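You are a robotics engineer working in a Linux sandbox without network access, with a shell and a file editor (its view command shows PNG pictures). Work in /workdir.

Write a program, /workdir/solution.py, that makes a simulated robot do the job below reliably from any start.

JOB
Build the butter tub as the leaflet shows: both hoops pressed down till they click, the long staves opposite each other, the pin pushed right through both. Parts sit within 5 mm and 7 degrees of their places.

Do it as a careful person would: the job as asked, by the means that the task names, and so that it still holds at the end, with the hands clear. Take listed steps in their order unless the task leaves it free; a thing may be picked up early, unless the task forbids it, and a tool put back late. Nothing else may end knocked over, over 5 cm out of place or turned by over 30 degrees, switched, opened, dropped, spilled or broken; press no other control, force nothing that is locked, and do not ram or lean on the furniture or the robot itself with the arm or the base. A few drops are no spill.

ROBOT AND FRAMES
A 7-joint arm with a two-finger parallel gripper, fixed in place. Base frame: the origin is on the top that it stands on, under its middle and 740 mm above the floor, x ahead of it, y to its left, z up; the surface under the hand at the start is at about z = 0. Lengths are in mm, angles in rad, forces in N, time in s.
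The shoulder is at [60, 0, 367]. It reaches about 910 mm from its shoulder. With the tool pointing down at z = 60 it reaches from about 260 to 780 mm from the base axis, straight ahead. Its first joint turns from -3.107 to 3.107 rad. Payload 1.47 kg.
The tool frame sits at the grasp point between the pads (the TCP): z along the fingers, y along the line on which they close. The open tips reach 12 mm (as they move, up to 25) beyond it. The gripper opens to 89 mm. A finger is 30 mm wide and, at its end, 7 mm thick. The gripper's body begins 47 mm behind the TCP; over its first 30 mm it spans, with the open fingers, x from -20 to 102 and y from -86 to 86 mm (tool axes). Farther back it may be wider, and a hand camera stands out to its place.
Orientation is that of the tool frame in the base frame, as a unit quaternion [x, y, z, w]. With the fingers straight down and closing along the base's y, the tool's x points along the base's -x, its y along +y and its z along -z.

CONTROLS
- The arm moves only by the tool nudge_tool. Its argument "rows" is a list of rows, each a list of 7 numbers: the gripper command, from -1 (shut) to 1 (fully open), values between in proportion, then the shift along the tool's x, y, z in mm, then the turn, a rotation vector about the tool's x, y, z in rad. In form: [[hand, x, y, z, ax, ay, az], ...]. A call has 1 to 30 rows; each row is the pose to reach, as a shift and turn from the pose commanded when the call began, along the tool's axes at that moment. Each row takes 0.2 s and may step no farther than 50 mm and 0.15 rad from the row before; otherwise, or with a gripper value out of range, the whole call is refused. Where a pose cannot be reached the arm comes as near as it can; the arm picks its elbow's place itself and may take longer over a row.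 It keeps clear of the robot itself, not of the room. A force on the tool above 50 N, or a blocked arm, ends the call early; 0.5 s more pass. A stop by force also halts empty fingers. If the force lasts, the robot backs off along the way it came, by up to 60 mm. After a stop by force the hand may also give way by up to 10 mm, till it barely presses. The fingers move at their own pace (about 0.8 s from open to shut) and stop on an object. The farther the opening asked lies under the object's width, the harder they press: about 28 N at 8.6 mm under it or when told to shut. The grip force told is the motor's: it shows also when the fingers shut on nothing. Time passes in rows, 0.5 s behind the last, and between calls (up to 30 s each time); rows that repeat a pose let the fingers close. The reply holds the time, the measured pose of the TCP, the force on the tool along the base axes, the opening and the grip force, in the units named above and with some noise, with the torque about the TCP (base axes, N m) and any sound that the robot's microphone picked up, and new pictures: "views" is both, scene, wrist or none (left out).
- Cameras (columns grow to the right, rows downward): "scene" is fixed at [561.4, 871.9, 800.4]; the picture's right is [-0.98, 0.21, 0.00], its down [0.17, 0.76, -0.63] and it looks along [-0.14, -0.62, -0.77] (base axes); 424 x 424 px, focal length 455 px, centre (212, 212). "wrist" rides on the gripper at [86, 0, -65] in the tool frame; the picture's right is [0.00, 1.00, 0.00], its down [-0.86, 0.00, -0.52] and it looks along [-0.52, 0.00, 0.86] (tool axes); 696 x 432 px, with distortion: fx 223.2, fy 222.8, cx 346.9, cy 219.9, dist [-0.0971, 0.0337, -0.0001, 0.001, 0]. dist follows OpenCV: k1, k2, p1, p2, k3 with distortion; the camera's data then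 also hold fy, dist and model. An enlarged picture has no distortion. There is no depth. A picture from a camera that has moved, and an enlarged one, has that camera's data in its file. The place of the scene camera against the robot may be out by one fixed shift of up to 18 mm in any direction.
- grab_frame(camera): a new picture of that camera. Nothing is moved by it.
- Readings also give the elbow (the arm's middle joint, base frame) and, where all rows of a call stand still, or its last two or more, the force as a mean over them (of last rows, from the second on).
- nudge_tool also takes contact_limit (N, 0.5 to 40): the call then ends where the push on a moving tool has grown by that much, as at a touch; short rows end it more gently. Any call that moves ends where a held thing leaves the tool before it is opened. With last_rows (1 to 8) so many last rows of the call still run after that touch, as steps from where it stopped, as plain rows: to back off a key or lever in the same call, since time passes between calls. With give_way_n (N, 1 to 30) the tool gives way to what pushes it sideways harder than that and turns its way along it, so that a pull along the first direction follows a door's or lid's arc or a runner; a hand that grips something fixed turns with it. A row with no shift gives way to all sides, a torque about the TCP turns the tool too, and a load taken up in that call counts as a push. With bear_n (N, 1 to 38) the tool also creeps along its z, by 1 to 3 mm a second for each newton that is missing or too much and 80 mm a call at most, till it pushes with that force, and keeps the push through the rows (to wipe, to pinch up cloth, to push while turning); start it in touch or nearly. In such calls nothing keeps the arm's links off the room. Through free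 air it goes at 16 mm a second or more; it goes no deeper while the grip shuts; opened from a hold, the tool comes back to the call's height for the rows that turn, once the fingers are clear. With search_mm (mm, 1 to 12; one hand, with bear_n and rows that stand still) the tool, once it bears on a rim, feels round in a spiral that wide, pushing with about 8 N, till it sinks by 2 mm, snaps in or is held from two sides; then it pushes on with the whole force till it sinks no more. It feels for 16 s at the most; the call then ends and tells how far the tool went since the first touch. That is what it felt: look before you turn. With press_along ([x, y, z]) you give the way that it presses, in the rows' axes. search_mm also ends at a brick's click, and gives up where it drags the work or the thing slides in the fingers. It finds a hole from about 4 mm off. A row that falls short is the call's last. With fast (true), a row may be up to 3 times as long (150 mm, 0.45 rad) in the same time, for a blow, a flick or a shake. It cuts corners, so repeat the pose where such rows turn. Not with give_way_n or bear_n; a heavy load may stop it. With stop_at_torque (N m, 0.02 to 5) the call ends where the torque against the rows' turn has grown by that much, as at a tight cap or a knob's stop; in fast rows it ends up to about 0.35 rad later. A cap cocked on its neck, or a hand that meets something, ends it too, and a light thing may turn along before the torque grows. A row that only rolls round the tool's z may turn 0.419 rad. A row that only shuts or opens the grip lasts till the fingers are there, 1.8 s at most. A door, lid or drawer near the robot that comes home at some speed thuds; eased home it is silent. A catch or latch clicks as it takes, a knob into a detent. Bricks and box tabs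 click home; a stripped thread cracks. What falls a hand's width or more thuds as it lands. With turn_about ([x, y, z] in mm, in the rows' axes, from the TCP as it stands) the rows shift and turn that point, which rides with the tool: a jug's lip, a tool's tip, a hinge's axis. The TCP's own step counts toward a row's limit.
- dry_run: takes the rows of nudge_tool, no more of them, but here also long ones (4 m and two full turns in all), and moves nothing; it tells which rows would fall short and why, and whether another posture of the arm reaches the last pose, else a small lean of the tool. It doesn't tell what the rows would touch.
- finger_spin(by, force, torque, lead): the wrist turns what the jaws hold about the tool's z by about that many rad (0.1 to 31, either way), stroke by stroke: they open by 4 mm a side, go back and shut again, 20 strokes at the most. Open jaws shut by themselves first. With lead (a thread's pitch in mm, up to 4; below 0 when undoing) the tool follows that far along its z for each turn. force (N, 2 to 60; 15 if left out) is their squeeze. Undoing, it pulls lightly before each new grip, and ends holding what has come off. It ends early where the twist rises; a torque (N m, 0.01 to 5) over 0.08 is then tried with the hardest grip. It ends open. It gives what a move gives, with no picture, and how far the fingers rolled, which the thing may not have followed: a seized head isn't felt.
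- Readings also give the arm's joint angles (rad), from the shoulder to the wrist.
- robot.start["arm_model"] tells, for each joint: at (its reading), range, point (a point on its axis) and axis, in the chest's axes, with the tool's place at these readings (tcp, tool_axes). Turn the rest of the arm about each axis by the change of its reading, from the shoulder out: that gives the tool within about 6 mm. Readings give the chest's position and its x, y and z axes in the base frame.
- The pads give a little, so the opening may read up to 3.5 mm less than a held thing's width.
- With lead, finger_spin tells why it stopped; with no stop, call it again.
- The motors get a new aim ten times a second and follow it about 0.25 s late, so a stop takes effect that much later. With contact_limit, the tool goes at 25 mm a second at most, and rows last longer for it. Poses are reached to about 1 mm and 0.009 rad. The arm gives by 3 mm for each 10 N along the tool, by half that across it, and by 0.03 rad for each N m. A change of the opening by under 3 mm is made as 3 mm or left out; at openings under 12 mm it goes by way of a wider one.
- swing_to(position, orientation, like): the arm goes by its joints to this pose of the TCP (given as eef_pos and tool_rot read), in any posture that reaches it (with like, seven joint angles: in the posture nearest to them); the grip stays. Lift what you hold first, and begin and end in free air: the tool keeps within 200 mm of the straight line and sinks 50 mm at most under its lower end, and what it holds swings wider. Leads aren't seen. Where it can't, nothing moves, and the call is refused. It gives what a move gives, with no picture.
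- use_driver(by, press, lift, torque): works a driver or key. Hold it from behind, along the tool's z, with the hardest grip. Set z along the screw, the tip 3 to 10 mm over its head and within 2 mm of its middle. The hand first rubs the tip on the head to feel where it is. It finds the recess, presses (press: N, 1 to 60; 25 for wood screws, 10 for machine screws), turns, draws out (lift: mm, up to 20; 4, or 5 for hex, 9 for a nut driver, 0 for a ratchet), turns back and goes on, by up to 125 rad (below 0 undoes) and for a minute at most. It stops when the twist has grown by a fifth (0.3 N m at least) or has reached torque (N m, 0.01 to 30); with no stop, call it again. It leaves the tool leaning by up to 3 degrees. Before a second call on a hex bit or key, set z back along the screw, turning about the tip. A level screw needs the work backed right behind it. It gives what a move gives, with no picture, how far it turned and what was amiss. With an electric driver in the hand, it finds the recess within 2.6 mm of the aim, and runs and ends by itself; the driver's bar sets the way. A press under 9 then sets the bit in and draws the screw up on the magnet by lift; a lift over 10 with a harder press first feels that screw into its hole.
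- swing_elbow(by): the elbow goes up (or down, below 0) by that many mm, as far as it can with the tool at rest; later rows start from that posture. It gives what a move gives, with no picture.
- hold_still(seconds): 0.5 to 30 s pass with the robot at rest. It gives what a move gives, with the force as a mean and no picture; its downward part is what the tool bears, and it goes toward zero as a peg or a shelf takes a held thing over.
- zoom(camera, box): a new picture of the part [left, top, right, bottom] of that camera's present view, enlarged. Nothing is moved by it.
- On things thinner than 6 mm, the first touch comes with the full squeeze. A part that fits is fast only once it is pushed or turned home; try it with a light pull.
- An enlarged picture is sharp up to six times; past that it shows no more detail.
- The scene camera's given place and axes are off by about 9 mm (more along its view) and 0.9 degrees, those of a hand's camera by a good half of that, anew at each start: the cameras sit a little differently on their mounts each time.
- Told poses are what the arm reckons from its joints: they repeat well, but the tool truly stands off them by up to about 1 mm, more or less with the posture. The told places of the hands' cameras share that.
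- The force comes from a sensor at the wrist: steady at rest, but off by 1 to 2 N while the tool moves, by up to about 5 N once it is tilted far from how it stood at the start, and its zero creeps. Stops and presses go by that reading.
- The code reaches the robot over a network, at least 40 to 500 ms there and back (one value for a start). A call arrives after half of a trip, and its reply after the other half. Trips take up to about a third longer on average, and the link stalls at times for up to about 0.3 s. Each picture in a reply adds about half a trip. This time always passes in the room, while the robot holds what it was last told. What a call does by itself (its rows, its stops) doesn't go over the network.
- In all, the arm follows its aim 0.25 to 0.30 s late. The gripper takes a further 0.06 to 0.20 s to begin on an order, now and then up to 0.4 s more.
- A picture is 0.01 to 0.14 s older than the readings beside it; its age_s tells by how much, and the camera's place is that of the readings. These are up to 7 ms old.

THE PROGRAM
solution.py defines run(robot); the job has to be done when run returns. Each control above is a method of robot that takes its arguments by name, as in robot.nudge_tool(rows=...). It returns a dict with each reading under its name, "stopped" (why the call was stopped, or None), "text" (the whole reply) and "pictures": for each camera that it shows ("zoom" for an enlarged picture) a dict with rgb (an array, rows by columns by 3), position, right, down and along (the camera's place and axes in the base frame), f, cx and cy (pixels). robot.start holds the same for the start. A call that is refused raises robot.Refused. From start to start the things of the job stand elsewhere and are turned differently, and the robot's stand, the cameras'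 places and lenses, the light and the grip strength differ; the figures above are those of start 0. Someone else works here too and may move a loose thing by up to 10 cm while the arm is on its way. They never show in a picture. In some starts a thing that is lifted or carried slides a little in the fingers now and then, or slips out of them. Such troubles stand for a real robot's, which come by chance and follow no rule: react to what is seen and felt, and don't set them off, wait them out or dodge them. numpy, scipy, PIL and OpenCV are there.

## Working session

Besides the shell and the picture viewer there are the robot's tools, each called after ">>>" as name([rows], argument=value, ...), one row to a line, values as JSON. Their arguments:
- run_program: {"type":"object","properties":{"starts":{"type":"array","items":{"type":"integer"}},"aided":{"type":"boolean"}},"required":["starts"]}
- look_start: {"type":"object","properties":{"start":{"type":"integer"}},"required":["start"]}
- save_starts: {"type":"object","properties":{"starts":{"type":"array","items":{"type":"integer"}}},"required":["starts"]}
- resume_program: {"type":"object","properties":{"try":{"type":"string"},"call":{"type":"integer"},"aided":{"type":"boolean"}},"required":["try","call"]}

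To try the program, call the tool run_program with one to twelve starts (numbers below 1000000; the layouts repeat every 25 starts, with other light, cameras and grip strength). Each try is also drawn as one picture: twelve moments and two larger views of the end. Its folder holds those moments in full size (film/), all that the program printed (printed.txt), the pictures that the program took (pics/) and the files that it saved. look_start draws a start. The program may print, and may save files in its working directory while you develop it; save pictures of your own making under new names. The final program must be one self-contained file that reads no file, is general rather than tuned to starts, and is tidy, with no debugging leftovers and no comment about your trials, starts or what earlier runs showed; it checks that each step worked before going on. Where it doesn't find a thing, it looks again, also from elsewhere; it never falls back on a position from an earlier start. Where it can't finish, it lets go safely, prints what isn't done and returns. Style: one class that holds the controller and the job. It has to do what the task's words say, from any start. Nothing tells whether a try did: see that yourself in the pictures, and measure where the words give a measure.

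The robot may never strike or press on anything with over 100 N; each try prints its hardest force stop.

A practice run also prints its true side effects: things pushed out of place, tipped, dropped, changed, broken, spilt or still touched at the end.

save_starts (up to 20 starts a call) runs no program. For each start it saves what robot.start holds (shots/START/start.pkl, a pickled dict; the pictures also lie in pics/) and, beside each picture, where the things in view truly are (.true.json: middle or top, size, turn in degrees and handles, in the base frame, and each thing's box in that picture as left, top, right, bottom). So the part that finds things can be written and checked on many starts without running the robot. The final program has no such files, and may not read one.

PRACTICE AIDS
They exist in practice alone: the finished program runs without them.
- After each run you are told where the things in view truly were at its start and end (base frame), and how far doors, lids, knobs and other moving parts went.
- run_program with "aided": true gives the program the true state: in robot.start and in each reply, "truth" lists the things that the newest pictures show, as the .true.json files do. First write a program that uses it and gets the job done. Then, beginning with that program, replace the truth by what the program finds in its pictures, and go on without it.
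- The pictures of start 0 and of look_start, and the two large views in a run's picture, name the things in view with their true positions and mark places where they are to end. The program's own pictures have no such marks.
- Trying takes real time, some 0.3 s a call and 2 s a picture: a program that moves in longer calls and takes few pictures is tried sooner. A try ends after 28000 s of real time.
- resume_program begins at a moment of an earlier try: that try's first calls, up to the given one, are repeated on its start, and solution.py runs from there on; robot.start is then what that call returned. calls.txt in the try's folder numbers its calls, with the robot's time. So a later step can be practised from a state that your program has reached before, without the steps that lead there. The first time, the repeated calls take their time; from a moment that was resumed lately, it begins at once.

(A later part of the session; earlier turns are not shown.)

```bash
cd /workdir/dev/src; cat d_motion.py
```

```text
class TubBuilder:
    def __init__(self, robot):
        self.robot = robot
        self.hand = 1.0
        self.heard_click = False
        self.holding = None
        self.held = None
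        self.tub = None
        self.read(robot.start)
        self.back = bearing(self.tool)
        self.frame, self.bottom, self.stand = make_frame(), make_bottom(), make_stand()
        self.wide = make_hoop("wide hoop", 68.5, 72.2, 28, wall=69.6, seat=13.4)
        self.narrow = make_hoop("narrow hoop", 65.0, 68.4, 19, wall=66.2, seat=95.0)
        self.staves = [make_stave(138 if k in (0, 3) else 100) for k in range(8)]
        self.lid, self.pin, self.rest = make_lid(), make_pin(), make_rest()
        self.parts = [self.frame, self.bottom, self.stand, self.wide, self.narrow, self.lid, self.pin, *self.staves, self.rest]
        self.plate = make_plate()
        self.placed, self.clicked, self.overviews = [], [], []
        self.failed_grips, self.failed_reaches = [], []
        self.start_camera(robot.start["pictures"]["wrist"])

    # ------------------------------------------------------------ moving

    def read(self, reply):
        self.reply = reply
        self.tool = shift(*reply["eef_pos"])
        self.tool[:3, :3] = Rotation.from_quat(reply["tool_rot"]).as_matrix()
        self.joints = np.array(reply["joint angles"])
        self.opening = reply["opening"]
        self.heard_click |= any(line.startswith("heard") and "snap" in line for line in reply["text"].splitlines())
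        if self.holding:
            self.holding.pose = self.tool @ self.held

    def send(self, poses, **options):
        """Goes through the poses; tells whether nothing stopped the arm."""
        for first in range(0, len(poses), 24):
            steps = [inv(self.tool) @ pose for pose in poses[first:first + 24]]
            rows = [[self.hand, *map(float, place(step)), *map(float, rotation_vector(step))] for step in steps]
            self.read(self.robot.nudge_tool(rows=rows, **options))
            if self.holding and (self.opening < 2.5 or "left the tool" in self.reply["text"]):
                lost, self.holding = self.holding, None
                lost.lose()
                raise Setback(f"the {lost.name} slipped out")
            if "out of reach" in self.reply["text"] and norm(place(self.tool) - place(poses[first:first + 24][-1])) > 5:
                self.failed_reaches.append((self.wrist(), poses[-1]))
            if self.reply["stopped"]:
                return False
        return True

    def line(self, goal, step=36.0, **options):
        change = inv(self.tool) @ goal
        travel, spin = place(change), rotation_vector(change)
        count = int(max(1, np.ceil(norm(travel) / step), np.ceil(norm(spin) / 0.12)))
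        shares = np.arange(1, count + 1) / count
        return self.send([self.tool @ shift(*travel * s) @ turn(*spin * s) for s in shares], **options)

    def move(self, goal, step=36.0):
        for step in (step, 8):
            self.line(within_reach(goal), step)
            if norm(place(self.tool) - place(goal)) < 6:
                return
            if self.reply["stopped"] and "out of reach" not in self.reply["text"]:
                break
        raise Setback("the arm did not get where it should")

    def settle(self, goal, point=(0, 0, 0)):
        """Moves until the given point of the tool's frame is closely in place."""
        point = np.array(point, float)
        for _ in range(4):
            self.move(goal)
            if norm(apply(self.tool, point) - apply(goal, point)) < 0.6:
                break

    def touch(self, goal, force=4.0, step=5.0):
        """Goes gently toward the goal; tells whether it met something."""
        return not self.line(goal, step, contact_limit=force)

    def grip(self, width):
        self.hand = float(np.clip(width / 44.4 - 1, -1, 1))
        self.read(self.robot.nudge_tool(rows=[[self.hand, 0, 0, 0, 0, 0, 0]] * 2))

    def across(self, goal, height=0.0):
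        """Goes round the robot's base to the goal, short of the leaflet, rolling the way that the last joint allows."""
        start = self.tool
        a0, a1 = (wrap(bearing(pose) - self.back) for pose in (start, goal))
        roll = self.joints[6] + a1 - a0
        spin = roll - wrap(roll - heading(goal) + heading(start))
        tilt = rotation_vector(inv(start) @ turn(z=-spin) @ goal)
        t = np.linspace(0, 1, 400)
        a, r = a0 + t * (a1 - a0), 1 / ((1 - t) / radius(start) + t / radius(goal))
        r = np.minimum(r, max(290, r[0] * np.cos(a0), r[-1] * np.cos(a1)) / np.maximum(np.cos(a), 0.01))
        least = least_radius(bearing(start) - heading(start) + t * (a1 - a0 - spin))
        least = least if self.wrist() else np.maximum(least, 285)
        r = np.maximum(r, least - max(0, least[0] - r[0], least[-1] - r[-1]))
        path = np.c_[SHOULDER[0] + r * np.cos(self.back + a), r * np.sin(self.back + a), (1 - t) * start[2, 3] + t * goal[2, 3]]
        path[:, 2] = np.maximum(path[:, 2], [min(height, self.ceiling(shift(*point))) for point in path])
        rows = np.maximum(norm(np.diff(path, axis=0), axis=1) / 38, max(abs(spin) + norm(tilt), 0.01) / 0.12 / len(t))
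        run = np.r_[0, np.cumsum(rows)]
        stops = np.searchsorted(run, np.linspace(0, run[-1], int(np.ceil(run[-1])) + 1)[1:] - 1e-9)
        poses = [moved_to(turn(z=t[k] * spin) @ start @ turn(*tilt * t[k]), path[k]) for k in stops]
        if not self.send([within_reach(pose) for pose in poses]) and "out of reach" not in self.reply["text"]:
            raise Setback("the arm met something on its way")
        if norm(place(self.tool) - place(goal)) > 6:
            self.move(goal, 8)

    def ceiling(self, pose):
        """How high the tool may go there: the arm has its limits, and branches hang over the table's left end."""
        own = np.interp(radius(pose), *(([500, 545], [340, 240]) if self.wrist() else ([215, 280], [150, 340])))
        return own if self.tub is None else min(own, np.interp((inv(self.tub) @ pose)[0, 3], [-480, -410], [170, 340]))

    def before_leaflet(self, pose):
        """The pose drawn straight to the front, as far as the robot's body allows, out of the leaflet's way."""
        if self.tub is None or pose[2, 3] > 300:
            return pose
        ahead, aside = (inv(shift(*SHOULDER) @ turn(z=self.back)) @ pose)[:2, 3]
        excess = min((inv(self.tub) @ pose)[1, 3] - 50, ahead - np.sqrt(max(0, 290 ** 2 - aside ** 2)))
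        return shift(*-way(self.back) * max(0, excess)) @ pose

    def travel(self, goal, height=260.0):
        """Rises to the height, crosses over in front of the leaflet and comes down at the goal."""
        far = gap(self.tool, goal) > 40
        height = height if far else max(goal[2, 3], self.tool[2, 3])
        if min(height, self.ceiling(self.tool)) > self.tool[2, 3] + 3:
            self.move(at_height(self.tool, min(height, self.ceiling(self.tool))))
        above = at_height(goal, max(min(height, self.ceiling(goal)), goal[2, 3]))
        for end in (self.tool, above):
            if far and gap(self.before_leaflet(end), end) > 15:
                self.across(self.before_leaflet(end), height)
        self.across(above, height)
        if self.tool[2, 3] > goal[2, 3] + 2:
            self.move(goal)

    def withdraw(self, by):
        """Backs off along the fingers, and brings a tool that leans far upright."""
        self.line(within_reach(self.tool @ shift(z=-by)))
        if lean(self.tool) > 0.4:
            self.move(raised(straightened(self.tool), 90))

    def wrist(self):
        """0 with the wrist as usual; 1 or -1 with it flipped, which suits work near the base, and the
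        elbow out to the right or to the left."""
        return int(np.sign(self.joints[4])) if abs(self.joints[4]) > QUARTER else 0

    def strain(self, pose, wrist):
        """How near a pose comes to the arm's limits, to the robot's own body and, with the elbow, to the branches."""
        r, z, off = radius(pose @ shift(z=-247)), pose[2, 3], bearing(pose) - heading(pose)
        if wrist:
            first_joint = bearing(pose) - wrist * np.interp(r, [200, 480], [2.1, 1.1])
            elbow = apply(inv(self.tub), SHOULDER + 270 * way(first_joint))
            reach = max(0, np.interp(z, [30, 100], [215, 140]) - r, 3 * (r - 520)) + 100 * max(0, abs(first_joint) - 2.7)
            reach += 4 + 0.5 * abs(first_joint) + (wrist > 0) * 3 * max(0, 220 - r) + 5 * max(0, -450 - elbow[0])
            reach += 400 * (lean(pose) > 0.9) + 600 * max(0, first_joint - 2.9)
        else:
            elbow_near_pole = -1.5 < bearing(pose) < 0
            reach = max(0, 2 * ((290 if z < 100 or elbow_near_pole else 250) - r), r - 705)
        roll = max(0, abs(wrap(off + (np.pi + 0.75) * wrist)) - (2.2 if wrist else 2.4))
        hand = apply(pose, np.array([[100.0, 0, -46], [-50, 0, -60], [0, 45, -30], [0, -45, -30]]))
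        reach += 30 * sum(tried == wrist and gap(pose, old) < 50 for tried, old in self.failed_reaches)
        return (reach + 40 * roll + 600 * max(0, roll - 0.5) + 2 * max(0, least_radius(off) - r)
                + 3 * max(0, 30 - plate_gap(hand).min()))

    def known(self):
        return [part for part in self.parts if part.pose is not None]

    def crowding(self, poses, opening):
        """For each tool pose, how much the hand would be in the table or in a thing."""
        poses, things = np.array(poses), (self.plate, *self.known())
        points = hand_points(opening) @ poses[:, :3, :3].swapaxes(1, 2) + poses[:, None, :3, 3]
        buried = np.any([points[..., 2] < 0, *(part.contains(apply(inv(part.pose), points)) for part in things)], axis=0)
        rims = np.vstack([part.outline() for part in things])
        rims = rims[cKDTree(poses[:, :3, 3]).query(rims)[0] < 90]
        struck = make_fingers(opening).contains((rims - poses[:, None, :3, 3]) @ poses[:, :3, :3])
        return 6.0 * buried.sum(1) + 100 * np.minimum(struck.sum(1), 3)

    def by_leaflet(self, pose):
        """How far the hand reaches into the room behind the tub where the leaflet may stand."""
        x, y, z = apply(inv(self.tub) @ pose, np.array([[105.0, 0, -46], [0, 80, -46], [0, -80, -46], [0, 0, 20]])).T
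        return max(0, np.min([y - 130 - 0.36 * z, 240 - x, x + 400, 3 * (290 - z)], axis=0).max())

    def easiest(self, options):
        """Of (cost, tool poses, plan) options, the one that is easiest on the arm: (effort, wrist, plan)."""
        now = self.wrist()
        return min(((cost + sum(self.strain(pose, wrist) for pose in poses) + 12 * abs(wrist - now), wrist, plan)
                    for cost, poses, plan in options for wrist in (0, 1, -1)), key=lambda choice: choice[0])

    def choose(self, options):
        """Gives the easiest plan and, the hand being empty, sets the wrist for it."""
        effort, wrist, plan = self.easiest(options)
        self.note('choose', effort, wrist)
        if wrist * self.wrist() < 0:
            self.set_wrist(0)
        if wrist != self.wrist() or not wrist and abs(self.joints[4]) > 0.8:
            self.set_wrist(wrist)
        return plan

    def set_wrist(self, wrist):
        """Swings the arm into the posture, high over the table's back with the tool leant outward."""
        angle = self.back if self.tub is None else self.back - max(0, -200 - apply(inv(self.tub), SHOULDER)[0]) / 350
        angle = float(wrap(angle))
        upright = polar(angle, 500, 420, -QUARTER)
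        pose = upright @ turn(x=0.7)
        self.travel(pose, 270)
        like = [angle, -0.33, 0, 2.45, 0, 0.3, 1.57]
        if wrist:
            like = [angle - 1.5 * wrist, 0.22, 1.75 * wrist, 1.88, 2.6 * wrist, -0.63, 0.5 * wrist - 1.57]
        orientation = Rotation.from_matrix(pose[:3, :3]).as_quat().tolist()
        self.read(self.robot.swing_to(position=place(pose).tolist(), orientation=orientation, like=like))
        self.move(polar(angle, 380, 340, -QUARTER))

    def load(self):
        self.read(self.robot.hold_still(seconds=0.5))
        return np.r_[self.reply["wrist_force"], self.reply["moment"]]

    def press(self, roll_axis=np.zeros(3)):
        """Presses down ever harder, giving way sideways and about the axis; tells whether it clicked."""
        idle, load, start = self.load(), np.zeros(6), self.tool
        slant = UP + 0.3 * way(bearing(self.tool))
        sunk = 0.0
        while not self.heard_click and load[2] < 37 and sunk < 26:
            sink = 1.5 if load[2] < 3 else 1.8
            sunk += sink
            drift = 0.3 * load[:3] * (1, 1, 0) - sink * (slant if load[2] > 1.5 else UP)
            roll = 0.03 * roll_axis * (load[3:] @ roll_axis - 0.006 * load[2])
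            if not self.line(moved_to(turn(*roll) @ self.tool, place(self.tool) + drift)):
                break
            load = self.load() - idle
            self.note('press', self.tool[2, 3], load.round(2))
        self.line(shift(*(slant * max(load[2], 0) / 2.6 + 3 * UP)) @ self.tool, step=5)
        self.move(raised(start, 45))
        return self.heard_click
```

```bash
cd /workdir/dev/src; cat f_job.py
```

```text
    # ------------------------------------------------------------ handling

    def take(self, thing, grasp, opening, width=None):
        """Grips the thing at a tool pose given in its own frame, looking at it on the way down."""
        def target(back):
            return within_reach(thing.pose @ grasp) @ shift(z=-back)
        clear = 33 - thing.outline(inv(grasp))[:, 2].min()
        self.grip(opening)
        self.travel(target(clear + 55))
        self.track(thing)
        self.move(target(clear))
        self.track(thing)
        self.settle(target(clear))
        self.failed_grips.append(target(0))
        self.touch(target(0), step=8)
        if norm(place(self.tool) - place(target(0))) > 3:
            raise Setback(f"the fingers did not get down to the {thing.name}")
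        self.grip(0)
        if self.opening < 4 or width and abs(self.opening - width) > 2:
            raise Setback(f"the fingers did not close on the {thing.name}")
        self.failed_grips.pop()
        # The pads square the thing up; only its place and pitch between them are its own.
        change = inv(self.tool) @ thing.pose @ grasp
        self.held = shift(change[0, 3], 0, change[2, 3]) @ turn(y=rotation_vector(change)[1]) @ inv(grasp)
        self.holding, self.slid, thing.last_seen = thing, False, None

    def roomy(self, options, opening):
        """The options, made dearer where the first pose leans, takes the hand near other things or has failed before."""
        def failures(pose):
            return sum(norm(place(pose) - place(old)) < 14 and pose[:3, 2] @ old[:3, 2] > 0.8 for old in self.failed_grips)
        poses = [poses[0] for _, poses, _ in options]
        return [(cost + crowding + 0.5 * self.by_leaflet(pose) + 100 * lean(pose) ** 2 + 100 * failures(pose), *rest)
                for (cost, *rest), pose, crowding in zip(options, poses, self.crowding(poses, opening))]

    def aim(self, goal):
        """The tool pose that puts the held thing at the goal."""
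        return goal @ inv(self.held)

    def lift(self, by):
        self.move(raised(self.tool, 26), step=8)
        out = way(bearing(self.holding.pose))
        clear = next(d for d in range(0, 400, 5) if plate_gap(self.holding.outline() * (1, 1, 0) + d * out).min() > 12)
        if clear:
            self.move(shift(*clear * out) @ self.tool, step=15)
        self.move(raised(self.tool, by - 26))
        self.check_hold()

    def carry(self, tool, height):
        """Takes the held thing over to this pose of the tool, with its underside at the height on the way."""
        self.travel(tool, height + self.tool[2, 3] - self.holding.outline()[:, 2].min())
        self.check_hold()

    def lower(self, goal, force=4.0, beyond=3.0):
        """Sets the held thing down; gives how far above the goal it came to rest."""
        self.touch(self.aim(raised(goal, -beyond)), force)
        return self.holding.pose[2, 3] - goal[2, 3]

    def release(self, goal, margin=10.0, rise=70.0):
        thing, self.holding = self.holding, None
        thing.pose = goal
        self.grip(self.opening + margin)
        self.withdraw(rise)

    def put_down(self, goal):
        """Carries the held thing to a free place, turns it there as the goal asks and lets it go."""
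        thing = self.holding
        size = norm(thing.outline(self.held), axis=1).max()
        self.travel(at_height(straightened(self.aim(goal)), size + 30), 185 + self.tool[2, 3] - thing.outline()[:, 2].min())
        self.move(self.aim(raised(goal, 45)))
        self.move(self.aim(raised(goal, 12 if self.see_hold() else 40)))
        self.lower(goal, 2.5, 25)
        self.release(goal, 14)

    def set_aside(self):
        """Puts the held thing on the table, about the way up that it hangs."""
        thing = self.holding
        self.move(raised(self.tool, 12), step=6)
        self.move(raised(straightened(self.tool), 40))
        self.see_hold()
        hanging = max(thing.attitudes, key=lambda attitude: attitude[2, :3] @ thing.pose[2, :3])
        if hanging[2, :3] @ thing.pose[2, :3] < 0.85:
            hanging = turn(z=-heading(self.tool)) @ thing.pose
        spot = self.free_spot(thing)
        goals = [spot @ turn(z=a) @ thing.on_table(hanging) for a in (0, np.pi)]
        self.put_down(min(goals, key=lambda goal: self.strain(self.aim(goal), self.wrist())))

    # ------------------------------------------------------------ hoops

    def set_hoop(self, hoop):
        self.find(hoop)
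        options = []
        for a in np.radians(np.arange(0, 360, 30)):
            for roll in (QUARTER, -QUARTER):
                grasp = shift(hoop.wall, 0, hoop.height + (9 if hoop is self.wide else 15)) @ turn(z=roll) @ DOWN
                pose = hoop.pose @ turn(z=heading(self.tub) + a - heading(hoop.pose))
                for b in (0, -0.8, 0.8):
                    goal = self.tub @ turn(z=QUARTER + b) @ shift(z=hoop.seat)
                    cost = 10 * abs(wrap(a - 1)) + 5 * abs(b) + 30 * max(0, -(inv(self.tub) @ goal @ grasp)[0, 0])
                    options.append((cost, [pose @ grasp, goal @ grasp], (pose, grasp, goal)))
        hoop.pose, grasp, goal = self.choose(self.roomy(options, 36))
        self.take(hoop, grasp, 36, 6.1)
        self.held = inv(grasp)
        self.lift(90)
        top = 30 if hoop is self.wide else 154
        self.carry(self.aim(at_height(goal, top + 35)), 200)
        goal = self.sight_tub() @ goal
        self.settle(self.aim(at_height(goal, top + 6)), place(self.held))
        self.heard_click = False
        proud = self.lower(goal, beyond=1.0 if hoop is self.wide else -9)
        self.note('hoop proud', proud)
        if proud > (3 if hoop is self.wide else 15):
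            self.move(self.aim(at_height(goal, top + 20)), step=10)
            raise Setback(f"the {hoop.name} caught on the way down")
        self.release(goal, 8)
        self.inspect(hoop, (2, 2, 1, 0.01, 0.01, 0))
        self.placed.append(hoop)

    def click_wide(self):
        """The pin, laid across the hoop, brings the fingertips' push to both its sides."""
        across = shift(15, 0, self.wide.seat + self.wide.height + 4)
        goal = self.fetch_pin(-15, [self.tub @ turn(z=a) @ across for a in (0.5, -0.5, 1.2)])
        self.carry(self.aim(raised(goal, 35)), 117)
        self.lay_pin(goal)
        self.grip(0)
        middle = self.pin.pose @ shift((inv(self.pin.pose) @ self.tub)[0, 3])
        self.settle(moved_to(straightened(self.tool), place(middle) + 31.5 * UP))
        if not self.press():
            raise Setback("the wide hoop did not click")
        self.pin.pose, self.wide.pose = raised(self.pin.pose, -1.4), at_height(self.wide.pose, 12)
        self.clicked.append(self.wide)

    def click_narrow(self):
        """One finger presses on the near rim, the other on the pin, whose head lies on the far rim."""
        across = shift(0.8, 0, 121.3) @ turn(y=-0.021)
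        goal = self.fetch_pin(0, [self.tub @ turn(z=a * QUARTER) @ across for a in (1, 0.5, 1.5, -0.5)])
        self.carry(self.aim(raised(goal, 65)), 178)
        goal = self.sight_tub() @ goal
        bar = goal @ inv(across)
        self.lay_pin(goal)
        self.note('pin on narrow', (inv(bar) @ self.pin.pose)[:3, 3])
        if not -1.7 < (inv(bar) @ self.pin.pose)[0, 3] < 3.5:
            raise Setback("the pin does not lie well across the hoop")
        options = []
        for side in (1, -1):
            finger = bar @ turn(z=0.366 * side) @ shift(-69.1, 0, 114.4) @ turn(z=-0.106 * side)
            for roll in (QUARTER, -QUARTER):
                pose = finger @ turn(y=-np.radians(7.3)) @ shift(47.9, 0, 12) @ turn(z=roll) @ DOWN
                options.append((0, [pose], (pose, -finger[:3, 1])))
        pose, axis = self.choose(options)
        self.travel(raised(pose, 55), 200)
        self.grip(89)
        self.move(raised(pose, 12))
        self.settle(raised(pose, 4), (0, 0, 12))
        if not self.press(axis):
            raise Setback("the narrow hoop did not click")
        self.narrow.pose = at_height(self.narrow.pose, 93.5)
        self.clicked.append(self.narrow)

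    # ------------------------------------------------------------ staves

    def top_grasps(self, stave):
        point = shift(0, 0, 94) if stave.height == 100 else shift(-1.5, 0, 125)
        return [point @ turn(z=roll) @ DOWN for roll in (QUARTER, -QUARTER)]

    def is_ready(self, stave):
        """Whether the stave stands so that it can be taken by its top."""
        return stave.pose[2, 2] > 0.85 and self.crowding([stave.pose @ grasp for grasp in self.top_grasps(stave)], 27).min() < 20

    def fill_ring(self):
        """Sets the next stave. One that has fallen is stood up first, as soon as there is room to take it."""
        seated = self.seated()
        spare = [stave for stave in self.staves if stave not in seated.values()]
        ready = [stave for stave in spare if self.is_ready(stave)]
        seats = [(length, seat) for k, (length, seat) in enumerate(SEATS)
                 if k not in seated and any(stave.height == length for stave in ready)]
        for stave in spare:
            if stave not in ready:
                on_tub = gap(stave.pose @ shift(z=stave.height / 2), self.tub) < 130
                if on_tub or not seats or min(grasp[0] for grasp in self.side_grasps(stave)) < 45:
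                    return self.stand_up(stave)
        # The staves are shared out so that each can go from its slot to its seat in one posture of the arm.
        staves = [stave for stave in ready if stave.height == seats[0][0]]
        goals = [self.tub @ seat for length, seat in seats if length == seats[0][0]][:len(staves)]
        efforts = [[self.easiest(self.stave_options(stave, goal))[0] for stave in staves] for goal in goals]
        self.set_stave(staves[linear_sum_assignment(efforts)[1][0]], goals[0])

    def side_grasps(self, stave):
        """Ways to take a stave from its side: (cost, grasp, opening, the stave's attitude with that side up)."""
        grasps = []
        for around in np.arange(12) * np.pi / 6:
            lying = stave.on_table(turn(y=-QUARTER) @ turn(z=around))
            if (stave.pose @ inv(lying))[2, 2] > 0 or abs(stave.pose[2, 2]) > 0.7:
                end, side, top = stave.outline(lying).max(0)
                opening, options = 2 * side + 14, []
                for along in (25, 55, stave.height - 25):
                    for pitch in (0, -0.3, 0.3, -0.7, 0.7, -1.2, 1.2):
                        tips = shift(end - along, 0, max(0, top - 25) + 15 * abs(np.sin(pitch)))
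                        for roll in (0, np.pi):
                            grasp = inv(lying) @ tips @ turn(y=pitch) @ shift(z=22) @ turn(z=roll) @ DOWN
                            cost = 60 * abs(np.sin(2 * around)) + 30 * abs(np.sin(around)) + 0.2 * abs(along - 55)
                            options.append((cost, [stave.pose @ grasp], grasp))
                grasps += [(cost, grasp, opening, lying) for cost, _, grasp in self.roomy(options, opening)]
        return grasps

    def stand_up(self, stave):
        """Stands a fallen stave on the table or, where the hand cannot take it for that, lays it there first."""
        self.find(stave)
        spot, options = self.free_spot(stave), []
        for cost, grasp, opening, lying in sorted(self.side_grasps(stave), key=lambda grasp: grasp[0])[:60]:
            for more, goal in ((150, spot @ lying), (0, spot @ stave.on_table(turn(y=QUARTER) @ lying))):
                if lean(goal @ grasp) < 1.3 and (more or abs(lying[2, 0]) > 0.99 and grasp[2, 3] > 50):
                    cramped = self.crowding([raised(goal @ grasp, 1)], opening)[0] + 20 * lean(goal @ grasp)
                    options.append((cost + more + cramped, [stave.pose @ grasp, goal @ grasp], (grasp, opening, goal)))
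        grasp, opening, goal = self.choose(options)
        self.note('rescue', np.degrees([lean(stave.pose @ grasp), lean(goal @ grasp)]), place(grasp), opening, 'upright', goal[2, 2])
        self.take(stave, grasp, opening)
        self.lift(60)
        self.put_down(goal)
        stave.lose()
        self.find(stave)

    def stave_options(self, stave, goal):
        return [(0, [stave.pose @ grasp, goal @ grasp], grasp) for grasp in self.top_grasps(stave)]

    def set_stave(self, stave, goal):
        grasp = self.choose(self.stave_options(stave, goal))
        self.take(stave, grasp, 27, 13.0 if stave.height == 100 else 10.0)
        self.lift(135)
        self.carry(self.aim(goal @ shift(12, 0, 165)), 185)
        if self.touch(self.aim(goal @ shift(12, 0, 36)), step=10):
            raise Setback("the stave met something on the way down")
        goal = self.sight_tub() @ goal
        self.check_hold()
        self.settle(self.aim(goal @ shift(5, 0, 32)), place(self.held))
        self.settle(self.aim(goal @ shift(-0.5, 0, 29)), place(self.held))
        proud = self.lower(goal, 5, 4)
        if proud > 1.5:
            self.note('first', proud, self.reply['wrist_force'])
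            self.check_hold()
            proud = self.lower(goal, 10, 5)
        self.note('stave proud', proud, self.reply['wrist_force'])
        if proud > 12:
            raise Setback("the stave caught on the way down")
        self.release(goal, 11, 215 - self.tool[2, 3])
        self.inspect(stave)
        if stave not in self.seated().values():
            raise Setback("the stave does not stand well in its place")

    # ------------------------------------------------------------ lid

    def draw_lid_nearer(self):
        """Slides a distant lid in under the fingertips, which rest on its top beside the cleats."""
        start = min((self.lid.pose @ shift(x, 0, 42) for x in (36, -36)), key=radius) @ turn(z=QUARTER) @ DOWN
        if abs(wrap(heading(start) - bearing(start))) > QUARTER:
            start = start @ turn(z=np.pi)
        self.choose([(0, [start], None)])
        self.grip(0)
        self.travel(within_reach(raised(start, 50)))
        self.track(self.lid)
        self.touch(raised(within_reach(start), -6), 3)
        pull = way(bearing(start)) * (680 - radius(self.lid.pose))
        self.line(shift(*pull) @ self.tool, 6, bear_n=7, press_along=(-self.tool[2, :3]).tolist())
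        self.note('drag', self.reply['wrist_force'])
        self.move(raised(self.tool, 60))
        self.lid.pose = shift(*pull) @ self.lid.pose
        self.find(self.lid)

    def set_lid(self):
        self.find(self.lid)
        if radius(self.lid.pose) > 705:
            self.draw_lid_nearer()
        options = []
        for roll in (QUARTER, -QUARTER):
            grasp = shift(z=42) @ turn(z=roll) @ DOWN
            for goal in (self.tub @ shift(z=110), self.tub @ shift(z=110) @ turn(z=np.pi)):
                options.append((0, [self.lid.pose @ grasp, goal @ grasp], (grasp, goal)))
        grasp, goal = self.choose(self.roomy(options, 36))
        self.take(self.lid, grasp, 36, 13.9)
        self.lift(70)
        self.carry(self.aim(raised(goal, 75)), 194)
        goal = self.sight_tub() @ goal
        self.settle(self.aim(raised(goal, 48)), place(self.held))
        proud = self.lower(goal)
        self.note('lid proud', proud)
        if proud > 3.5:
            raise Setback("the lid caught on the way down")
        self.release(goal, 16)
        self.inspect(self.lid)
        self.placed.append(self.lid)

    # ------------------------------------------------------------ pin

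    def pin_options(self, alongs, goals, reaches=(0,)):
        """Ways to take the pin at one of these places along it, as deep as there is room, and bring it to a goal."""
        options = []
        for along in alongs:
            lowest = min((pose @ shift(along))[2, 3] for pose in (self.pin.pose, *goals))
            point = shift(along, 0, max(8 if along > 70 else 12, 26 - lowest))
            for k, roll in enumerate((0,) if along > 70 else (0, np.pi)):
                grasp = point @ turn(z=roll) @ DOWN
                options += [(8 * rank + 3 * k + 0.3 * abs(along - alongs[0]),
                             [self.pin.pose @ grasp] + [goal @ shift(out) @ grasp for out in reaches], (grasp, goal))
                            for rank, goal in enumerate(goals)]
        return self.roomy(options, 26)

    def take_pin(self, options):
        grasp, goal = self.choose(options)
        self.take(self.pin, grasp, *((32, 16.3) if grasp[0, 3] > 70 else (22, 7.1)))
        self.lift(50 if self.pin.pose[2, 0] ** 2 < 0.05 else 130)
        return goal

    def park_pin(self):
        """Lays the pin on its rest or, if no one posture of the arm suits both that and the tub, on the table."""
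        self.find(self.pin)
        rest_is_handy = min(radius(self.tub), radius(self.rest.pose)) > 290 or radius(self.rest.pose) < 525
        if rest_is_handy:
            ends = sorted((self.rest.pose @ turn(z=a) for a in (0, np.pi)), key=lambda end: -end[:3, 0] @ self.tub[:3, 0])
            goals = [end @ PIN_ON_REST for end in ends]
        else:
            goals = [self.free_spot(self.pin) @ PIN_ON_TABLE]
        goal = self.take_pin(self.pin_options((0, 80, -78), goals))
        self.carry(self.aim(raised(goal, 50)), 178 if self.seated() else 117)
        if rest_is_handy:
            on_rest = inv(self.rest.pose) @ goal
            self.track(self.rest)
            goal = self.rest.pose @ on_rest
        self.lay_pin(goal)

    def lay_pin(self, goal):
        self.settle(self.aim(raised(goal, 15)))
        self.lower(goal, 2, 8)
        self.release(goal, 12, 60)
        self.inspect(self.pin, (3, 3, 0, 0, 0, 0.03))

    def fetch_pin(self, along, *plan):
        """Takes the pin for the plan, by way of a better place if it fell or no one posture suits both ends."""
        self.find(self.pin)
        if self.pin.last_seen is not None or self.easiest(self.pin_options([along], *plan))[0] > 90:
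            self.park_pin()
            self.find(self.pin)
        return self.take_pin(self.pin_options([along], *plan))

    def pin_line(self):
        """Where the pin belongs, from the holes of the long staves as they stand."""
        ears = sorted((stave for stave in self.staves if stave.height == 138), key=lambda ear: (inv(self.tub) @ ear.pose)[0, 3])
        if gap(self.tool, self.tub) > 90:
            self.look_over(self.tub, 240)
        view, holes = self.look(assembly(self.lid, *ears)), []
        for ear in ears:
            pose, share = locate([view], ear, ear.pose, (1, 2, 0, 0.005, 0.005, 0.02))
            self.note('ear', ear, pose, share)
            holes.append(at_height(pose if share > 0.4 else ear.pose, 16) @ shift(z=HOLE_HEIGHT))
        left, right = map(place, holes)
        return shift(*(left + right) / 2) @ turn(z=np.arctan2(*(right - left)[1::-1])) @ shift(0.5)

    def set_pin(self):
        goal = self.fetch_pin(82, [self.pin_line()], (0, 175))
        self.carry(self.aim(goal @ shift(178)), 182)
        if self.slid:
            raise Setback("the pin has slid too far to be aimed")
        tip = apply(self.held, np.array([-94.5, 0, 0]))
        self.settle(self.aim(goal @ shift(166)), tip)
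        for out in (135, 50, 0):
            if self.touch(self.aim(goal @ shift(out)), 4):
                break
        short = (inv(goal) @ self.pin.pose)[0, 3]
        self.note('pin short', short, self.reply['wrist_force'])
        if short > 4:
            self.move(self.aim(goal @ shift(178)), step=10)
            raise Setback("the pin caught on the way in")
        self.release(goal, 14)
        self.inspect(self.pin)
        self.placed.append(self.pin)

    # ------------------------------------------------------------ the job

    def recover(self):
        """Empties the hand, gets clear and sees how things stand now."""
        if self.holding:
            self.set_aside()
        else:
            self.grip(max(self.opening + 12 * (self.hand < -0.99), 20))
            self.withdraw(50)
        self.line(within_reach(at_height(self.tool, max(self.tool[2, 3], min(220, self.ceiling(self.tool))))))
        self.grip(89)
        if self.wrist():
            self.set_wrist(0)
        stocked = self.stocked_stand()
        if len(stocked.members) > 1 and not self.review(stocked):
            self.find_stand(stocked.pose)
        if self.seated() and self.narrow not in self.placed:
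            self.review(assembly(self.bottom, *self.seated().values()))
        settled = [*self.seated().values(), *self.stocked_stand().members]
        for thing in sorted(self.parts, key=lambda part: -part.high[2]):
            if thing.pose is None or thing in self.staves and thing not in settled and self.narrow not in self.placed:
                self.find(thing)
        for thing in [thing for thing in self.placed if thing not in self.clicked]:
            was = thing.pose
            self.placed.remove(thing)
            self.find(thing)
            if norm(place(thing.pose) - place(was)) < 5 and thing.pose[2, 2] > 0.996:
                self.placed.append(thing)

    def steps_left(self):
        """What is still to be done, in the leaflet's order."""
        pin_in_way = self.pin.pose is not None and norm((self.pin.outline() - place(self.tub))[:, :2], axis=1).min() < 100
        steps = [("set the wide hoop", self.wide not in self.placed, lambda: self.set_hoop(self.wide)),
                 ("press the wide hoop home", self.wide not in self.clicked, self.click_wide),
                 ("take the pin off the wide hoop", pin_in_way and self.narrow not in self.placed, self.park_pin),
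                 ("set the staves", len(self.seated()) < 8 and self.narrow not in self.placed, self.fill_ring),
                 ("set the narrow hoop", self.narrow not in self.placed, lambda: self.set_hoop(self.narrow)),
                 ("press the narrow hoop home", self.narrow not in self.clicked, self.click_narrow),
                 ("take the pin off the narrow hoop", pin_in_way and self.lid not in self.placed, self.park_pin),
                 ("set the lid", self.lid not in self.placed, self.set_lid),
                 ("push the pin through", self.pin not in self.placed, self.set_pin)]
        return [(words, step) for words, open_, step in steps if open_]

    def build(self):
        self.survey()
        setbacks = 0
        for _ in range(60):
            if not self.steps_left():
                return
            try:
                if setbacks:
                    self.recover()
                self.steps_left()[0][1]()
                setbacks = 0
            except (Setback, self.robot.Refused) as setback:
                print(setback)
                setbacks += 1
                if setbacks > 5:
                    break
        raise DeadEnd("too many tries went wrong")
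```

```bash
cd /workdir/dev/src; cat e_eyes.py z_dev.py y_drop.py z_all.py z_staves.py
```

```text
    # ------------------------------------------------------------ seeing

    def start_camera(self, picture):
        self.lens = picture
        told = np.eye(4)
        told[:3] = np.c_[picture["right"], picture["down"], picture["along"], picture["position"]]
        self.camera = inv(self.tool) @ told
        self.mount = inv(moved_to(told, place(self.tool))) @ told

    def look(self, thing=None, margin=15.0):
        """A picture from the hand: all that it sees, or the thing with a margin round it."""
        size = np.array(self.lens["rgb"].shape[1::-1])
        box = np.r_[0, 0, size]
        if thing:
            points = apply(inv(self.tool @ self.camera) @ thing.pose, thing.edges[:, :3])
            depth = np.maximum(points[:, 2:], 20)
            square = np.minimum(((points[:, :2] / depth) ** 2).sum(1, keepdims=True), 3)
            bent = points[:, :2] * (1 + self.lens["dist"][0] * square + self.lens["dist"][1] * square ** 2)
            low, high = ((bent + m) * self.lens["f"] / depth + (self.lens["cx"], self.lens["cy"]) for m in (-margin, margin))
            box = np.r_[np.clip(low.min(0), 0, size - 60), np.clip(high.max(0), 60, size)]
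        reply = self.robot.zoom(camera="wrist", box=box.astype(float).tolist())
        view = View(reply["pictures"]["zoom"], self.tool, self.mount)
        view.obstacles = [(make_hand(self.opening), self.tool)]
        view.obstacles += [(part, part.pose) for part in (self.plate, *self.known())]
        self.note('look', view, reply, thing)
        return view

    def survey(self):
        """Finds the frame with the tub's bottom, checks the camera on it, and takes left and right from the stand."""
        self.frame.pose = self.bottom.pose = np.eye(4)
        base = assembly(self.frame, self.bottom)
        self.frame.pose = self.bottom.pose = None
        self.move(at_height(self.tool, 320))
        for swing in (0, -0.9, 0.9, -1.7, 1.7):
            self.across(polar(self.back + swing, 350, 320))
            self.overviews = [self.look()]
            base.pose, merit = search(self.overviews[0], base, place(self.tool), 450)
            self.note('frame merit', merit)
            if merit > 0.2:
                break
        else:
            raise DeadEnd("the tub's bottom is nowhere to be seen")
        self.back, r = bearing(base.pose), max(radius(base.pose), 300)
        self.set_wrist(0)
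        views = []
        for swing, z, roll in ((-0.7, 320, 0), (-0.2, 250, -1.9), (0, 190, -0.8), (0, 190, 0.8), (0.2, 250, 1.9), (0.7, 320, 0)):
            self.travel(polar(self.back + swing, r + 80 * abs(swing), z, roll), z)
            views.append(self.look(base, 20))
            if z > 300:
                self.overviews.append(self.look())
        correction, pose = calibrate(views, base)
        self.note('mount', place(correction), rotation_vector(correction) * 1000)
        self.mount, self.camera = self.mount @ correction, self.camera @ correction
        for view in views + self.overviews:
            view.pose = view.pose @ correction
        self.frame.pose = pose
        self.bottom.pose, _ = refine(views, self.bottom, pose, (1, 1, 0, 0, 0, 0))
        self.stand.pose = np.eye(4)
        for stave, slot in zip(self.staves, SLOTS):
            stave.pose = slot @ shift(1, 0, 8)
        stocked = self.stocked_stand()
        for swing in (0, 0.7, -0.7, 1.3, -1.3, None):
            guess, merit = best(search(view, stocked, place(view.pose), 450) for view in self.overviews[-3:])
            self.note('guess stand', merit)
            if merit > 0.22 or swing is None:
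                break
            self.travel(polar(self.back + swing, 330, 320, -QUARTER), 320)
            self.overviews.append(self.look())
        if guess is None:
            raise DeadEnd("the stave stand is nowhere to be seen")
        self.take_sides(guess)
        self.find_stand(guess)
        self.take_sides(self.stand.pose)
        for thing in (self.lid, self.pin, self.rest, self.narrow, self.wide):
            self.find(thing)

    def take_sides(self, stand):
        """Turns the tub's frame so that the stand is on its left."""
        self.tub = min((self.bottom.pose @ turn(z=k * QUARTER) for k in range(4)), key=lambda tub: (inv(tub) @ stand)[0, 3])
        self.back = heading(self.tub) + QUARTER

    def stocked_stand(self):
        """The stand, taken as one thing with the staves that are in its slots."""
        return assembly(self.stand, *(stave for stave in self.staves if stave.pose is not None
                                      and norm((inv(self.stand.pose) @ stave.pose)[:3, 3] / (150, 75, 15), np.inf) < 1))

    def find_stand(self, guess):
        stocked = self.stocked_stand()
        stocked.pose, stocked.last_seen = None, guess
        self.find(stocked)
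        stocked.put(stocked.pose)

    def look_over(self, spot, height):
        """Takes the empty hand to where it sees the spot well."""
        poses = [polar(bearing(spot), r, height, roll) for r in range(260, 660, 20) for roll in (-QUARTER, QUARTER)]
        pose = self.choose([(0.15 * gap(pose, spot) + abs(wrap(heading(pose) - heading(self.tool))) + 3 * self.by_leaflet(pose),
                             [pose], pose) for pose in poses])
        self.travel(at_height(pose, min(height, self.ceiling(pose))))

    def find(self, thing):
        """Looks for a thing where it was last seen, then all over the table."""
        if thing.pose is not None:
            if self.still_there(thing):
                return
            thing.lose()
        last = thing.last_seen
        if last is None:
            last, merit = best(search(view, thing, place(view.pose), 450) for view in self.overviews)
            self.note('guess', thing.name, merit)
            last = last if merit > 0.15 else None
        spots = [self.tub @ shift(x, y) for x in (-520, -260, 0, 220, 440) for y in (-150, 90)]
        spots.sort(key=lambda spot: -min(gap(spot, view.pose) for view in self.overviews) if last is None else gap(spot, last))
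        find_at = self.find_resting if thing.last_seen is None or thing.members else self.find_fallen
        for spot in spots if last is None else [last, *spots]:
            thing.pose = find_at(thing, spot)
            if thing.pose is not None:
                return
        raise DeadEnd(f"the {thing.name} is nowhere to be seen")

    def still_there(self, thing):
        if gap(self.tool, thing.pose) > 90:
            self.look_over(thing.pose, 200 + thing.pose[2, 3] / 2)
        pose, share = slide_fit([self.look(thing)], thing, thing.pose, 3)
        self.note('still', thing, pose, share)
        if share > 0.55:
            thing.pose = pose
        return share > 0.55

    def look_around(self, thing, margin, height):
        """Three pictures of the thing. The hand rolls between them, which takes its camera to different sides."""
        options = []
        for r in range(240, 680, 20):
            for roll in np.arange(12) * np.pi / 6:
                poses = [polar(bearing(thing.pose), r, height, roll + more) for more in (-1, 0, 1)]
                poses.sort(key=lambda pose: abs(wrap(heading(pose) - heading(self.tool))))
                off = gap(poses[0], thing.pose)
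                cost = max(0.1 * off, 0.6 * off - 30) + abs(wrap(heading(poses[0]) - heading(self.tool)))
                options.append((cost + 3 * max(map(self.by_leaflet, poses)), poses, poses))
        views = []
        for pose in self.choose(options):
            self.travel(at_height(pose, min(height, self.ceiling(pose))))
            views.append(self.look(thing, margin))
        return views

    def find_resting(self, thing, spot):
        """The pose of a thing that stands as it was laid out, weighed against what it could be mistaken for."""
        height = 270 if thing.members else 200
        self.look_over(spot, height)
        self.overviews = [*self.overviews[-8:], self.look()]
        pose, merit = search(self.overviews[-1], thing, place(spot), 280)
        self.note('search', thing.name, merit)
        if merit < 0.17:
            return None
        twin = copy(thing)
        twin.pose = pose
        views = self.look_around(twin, 25, height)
        eye, rivals = place(views[0].pose), [pose @ turn(z=np.pi)] * bool(thing.members)
        for rest in thing.rests:
            point = eye + (place(pose) - eye) * (rest[2, 3] - eye[2]) / (pose[2, 3] - eye[2])
            rivals.append(moved_to(level(pose) @ rest, point))
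        fits = [slide_fit(views, thing, rival, 4) for rival in rivals]
        pose, share = best(fits)
        self.note('confirm', thing.name, [round(float(f[1]), 2) for f in fits])
        if thing is self.wide or thing is self.narrow:
            if slide_fit(views, self.narrow if thing is self.wide else self.wide, pose, 4)[1] > share:
                return None
        return pose if share > 0.5 else None

    def find_fallen(self, thing, spot):
        """The pose of a thing that may lie any way, and on other things."""
        pose, share = hunt(self.look_around(make_patch(at_height(spot, 20), 140), 10, 270), thing, place(spot), 250)
        self.note('hunt', thing.name, share)
        if share < 0.33:
            return None
        middle = pose @ shift(*(thing.low + thing.high) / 2)
        views = self.look_around(make_patch(middle, 0.6 * (thing.high - thing.low).max()), 5, 200 + middle[2, 3] / 2)
        pose, share = hunt(views, thing, place(middle), 100, [pose])
        self.note('closer', thing.name, share)
        if share < 0.45:
            return None
        if thing is self.pin:
            pose = level(pose) @ turn(y=-np.arcsin(pose[2, 0]))
        for rest in thing.rests:
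            if norm(pose[2, :3] - rest[2, :3]) < 0.035 and abs(pose[2, 3] - rest[2, 3]) < 2.5:
                pose, _ = slide_fit(views, thing, at_height(level(pose), 0) @ shift(z=rest[2, 3]) @ moved_to(rest, np.zeros(3)), 1.5)
        self.note('fallen', thing, pose, share)
        return pose

    def review(self, group):
        """Sees how the staves of a group stand after a mishap; tells whether the group is there at all."""
        views = self.look_around(group, 20, 250)
        if slide_fit(views, group, group.pose, 2)[1] < 0.3:
            return False
        for stave in group.members[1:]:
            pose, share = locate(views, stave, stave.pose, (2, 2, 1.5, 0.12, 0.12, 0.06))
            self.note('review', stave, pose, share)
            if share > 0.42:
                stave.pose = pose
            else:
                stave.lose()
        return True

    def track(self, thing):
        """Looks again at a thing that the hand is nearing."""
        view, spread, stocked = self.look(thing), 5, self.stocked_stand()
        if thing in stocked.members:
            pose, share = slide_fit([view], stocked, stocked.pose, 4)
            self.note('stand share', share)
            stocked.put(pose if share > 0.45 else stocked.pose)
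            view.obstacles[2:], spread = [(part, part.pose) for part in self.known()], 1.5
        pose, share = slide_fit([view], thing, thing.pose, spread)
        self.note('track', thing, pose, share)
        if share < 0.45:
            raise Setback(f"the {thing.name} is no longer where it was")
        thing.pose = pose

    def see_hold(self):
        """Sees how the held thing lies between the pads; tells whether it could be made out."""
        thing, pivot = self.holding, inv(self.held)
        view = self.look(thing, 25)
        steady = refine([view], thing, thing.pose, (0.5, 0.5, 0.5, 0.005, 0.008, 0.005), pivot)
        shifted = locate([view], thing, thing.pose, (thing.play, 0.5, 8, 0.01, 0.1, 0.01), pivot)
        if max(steady[1], shifted[1]) < 0.45:
            shifted = locate([view], thing, thing.pose, (8, 2, 8, 0.15, 0.3, 0.05), pivot)
        slid = shifted[1] > steady[1] + (0.12 if thing is self.pin else 0.06)
        pose, share = shifted if slid else steady
        self.note('hold', thing, pose, share, steady[1], shifted[1])
        if share > 0.4 and (slid or thing is not self.pin):
            thing.pose, self.held = pose, inv(self.tool) @ pose
        self.slid |= slid
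        return share > 0.4

    def check_hold(self):
        if not self.see_hold():
            raise Setback(f"the {self.holding.name} does not lie in the hand as it should")

    def sight_tub(self):
        """How far the tub is off its known place as the arm now stands: the arm's errors vary with its posture."""
        tub = assembly(self.bottom, self.frame, *self.placed, *self.seated().values())
        pose, share = refine([self.look(tub, 5)], tub, tub.pose, (1, 1, 0, 0, 0, 0))
        self.note('tub', (inv(self.tub) @ pose)[:2, 3], share)
        return pose @ inv(tub.pose) if share > 0.4 else np.eye(4)

    def inspect(self, thing, spread=(2, 2, 1, 0.01, 0.01, 0.02)):
        """Checks that a thing just let go is where it was put."""
        pose, share = locate([self.look(thing)], thing, thing.pose, spread)
        self.note('inspect', thing, pose, share)
        if share < 0.45 or norm(place(pose) - place(thing.pose)) > 6:
            raise Setback(f"the {thing.name} did not stay where it was put")
        thing.pose = pose

    def seated(self):
        """The staves that stand in their places in the tub, by the place's number."""
        staves = {}
        for k, (length, seat) in enumerate(SEATS):
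            ends = np.array([0 * UP, length * UP])
            for stave in self.known():
                if stave in self.staves and stave.height == length and stave is not self.holding:
                    if (abs(apply(inv(self.tub @ seat) @ stave.pose, ends) - ends) < (3, 4.5, 4)).all() and (self.tub @ seat)[:3, 0] @ stave.pose[:3, 0] > 0.9:
                        staves[k] = stave
        return staves

    def free_spot(self, thing):
        """Bare table within easy reach, its x square to the arm, with room beside it for a hand that leans."""
        others = np.vstack([np.vstack([part.outline(), place(part.pose)]) for part in (self.plate, *self.known()) if part is not thing])
        low, tall = cKDTree(others[:, :2]), cKDTree(others[others[:, 2] > 45, :2])
        length, width = (95, 20) if thing is self.pin else (60, 45) if thing in self.staves else (60, 60)
        ground = rectangle(length, width, 0, 15)[:, :3]
        lane = stroke((-100, 0, 0), (300, 0, 0), 30)[:, :3]

        def cost(spot):
            x, y = (inv(self.tub) @ spot)[:2, 3]
            crowding = 2 * max(0, 30 - low.query(apply(spot, ground)[:, :2])[0].min())
            crowding += max(0, 100 - tall.query(apply(spot, lane)[:, :2])[0].min()) + max(0, min(y - 50, 340 - x))
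            return 3 * crowding + max(0, 350 - radius(spot), radius(spot) - 470) + 0.03 * np.hypot(x - 250, y)
        spots = [self.tub @ shift(x, y) for x in range(-460, 481, 20) for y in range(-260, 181, 20)]
        spot = min((shift(*place(spot)) @ turn(z=bearing(spot) - QUARTER) for spot in spots), key=cost)
        self.note('spot', (inv(self.tub) @ spot)[:2, 3], cost(spot), radius(spot))
        return spot


import pickle, traceback, builtins, time
np.set_printoptions(precision=1, suppress=True, linewidth=170)
LINES = []
def print(*a): LINES.append(' '.join(map(str, a)))
class Dev(TubBuilder):
    def __init__(self, robot):
        self.log = []; self.truth = []; self.calls = 0
        super().__init__(robot)
    def true_of(self, thing, pose):
        ts = sorted([t for t in self.truth if t['name'] == thing.name], key=lambda t: norm((t['centre'] - apply(pose, (thing.low + thing.high) / 2))[:2]))
        if not ts: return ''
        t = ts[0]; mid = np.array([-1.0, 0, thing.height / 2]) if thing.name.endswith('stave') else np.array([0, 0, 0 if thing is self.pin else getattr(thing, 'height', 24) / 2])
        e = pose[:3, :3].T @ (apply(pose, mid) - t['centre'])
        return f"err {e} tilt {np.degrees(np.arccos(min(1, pose[2, 2]))):.0f}/{t['tilt']}" + (' BAD' if norm(e) > 3 else '')
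    def note(self, *a):
        if a[0] == 'look':
            view, reply, thing = a[1:]; self.truth = reply.get('truth', []); p = dict(reply['pictures']['zoom'])
            p['rgb'] = cv2.imencode('.png', p['rgb'])[1]
            self.log.append(dict(name=thing and thing.name, index=self.parts.index(thing) if thing in self.parts else None, pic=p, truth=self.truth, tool=self.tool, opening=self.opening, mount=self.mount,
                poses=[p.pose for p in self.parts], held=self.held if self.holding else None, tub=self.tub, joints=self.joints, kind=traceback.extract_stack()[-3].name, clock=self.reply['clock']))
            return
        if len(a) > 2 and isinstance(a[1], Part):
            thing, pose = a[1:3]; d = inv(thing.pose if thing.pose is not None else self.tub) @ pose
            a = (a[0], thing.name, 'd', place(d), np.degrees(rotation_vector(d)), *[round(float(x), 2) for x in a[3:]], self.true_of(thing, pose))
        print(f'  [{len(self.log) - 1} t{self.reply["clock"]:.0f}]', *[round(float(x), 2) if isinstance(x, float) else x for x in a])
    def read(self, reply):
        super().read(reply)
        for l in reply['text'].split('\n'):
            if l.startswith(('heard', 'out of')) or l.startswith('stopped') and 'as was asked' not in l: print('   !!', l.split('; the comm')[0].replace('approached as far as the arm can', '')[:150], place(self.tool), self.joints, self.opening)
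    def recover(self):
        print('RECOVER at', (inv(self.tub) @ self.tool)[:3, 3]); super().recover()
    def set_wrist(self, f):
        super().set_wrist(f); print('  wrist', f, self.joints)
    def see_hold(self):
        was, s0, self.slid = self.held, self.slid, False; ok = super().see_hold()
        if self.slid: d = self.held @ inv(was); print('EVENT slide', self.holding.name, place(d), np.degrees(rotation_vector(d))[1].round())
        self.slid |= s0; return ok
def run(robot):
    b = Dev(robot)
    try: b.build(); print('DONE', b.reply['clock'])
    except (Setback, DeadEnd) as e:
        print('FAILED', e); b.look(); print('TRUTH', [(t['name'], (inv(b.tub) @ shift(*t['centre']))[:3, 3].round().tolist(), t['tilt']) for t in robot.grab_frame(camera='scene').get('truth', []) + b.truth] if b.tub is not None else '')
    except Exception: print('CRASH', traceback.format_exc())
    pickle.dump(dict(start={k: v for k, v in robot.start.items()}, log=b.log), open('log.pkl', 'wb'))
    open('log.txt', 'w').write('\n'.join(LINES) + '\n'); builtins.print([l[:60] for l in LINES if l.startswith(('FAIL', 'DONE', 'CRASH'))])

class Dropper(Dev):
    """Test only: lets go in mid-carry."""
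    armed = None; takes = 0; PLAN = None
    def take(self, thing, *a):
        super().take(thing, *a); self.z0 = self.tool[2, 3]
        if self.takes == 0: self.rng = np.random.default_rng(int(abs(self.tool[0, 3]) * 10) + int(self.lens['f'] * 100)); self.plan = self.PLAN(); print('PLAN', self.plan)
        self.armed = int(self.rng.integers(2, 24 if thing is not self.pin else 14)) if self.takes in self.plan else None
        self.takes += 1
    def send(self, poses, **options):
        if self.holding and self.armed is not None and not options and self.tool[2, 3] > self.z0 + 20:
            if self.armed < len(poses):
                k, self.armed = self.armed, None; thing = self.holding
                steps = [inv(self.tool) @ p for p in poses[:k + 2]][:30]
                rows = [[self.hand if i < k else (self.opening + 16) / 44.4 - 1, *map(float, place(s)), *map(float, rotation_vector(s))] for i, s in enumerate(steps)]
                self.read(self.robot.nudge_tool(rows=rows)); self.holding = None; self.grip(0)
                print('INJECT', thing.name, (inv(self.tub) @ thing.pose)[:3, 3]); thing.lose()
                raise Setback(f'the {thing.name} slipped out')
            self.armed -= len(poses)
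        return super().send(poses, **options)
class All(Dropper):
    def PLAN(self): return sorted(int(k) for k in self.rng.choice(19, 3, replace=False))
Dev = All
class Staves(Dropper):
    def PLAN(self): return [int(self.rng.integers(1, 3)), int(self.rng.integers(4, 7)), int(self.rng.integers(8, 11))]
    def click_wide(self): self.clicked.append(self.wide)
    def steps_left(self): return [s for s in super().steps_left() if 'wide' in s[0] or 'staves' in s[0]]
Dev = Staves
```

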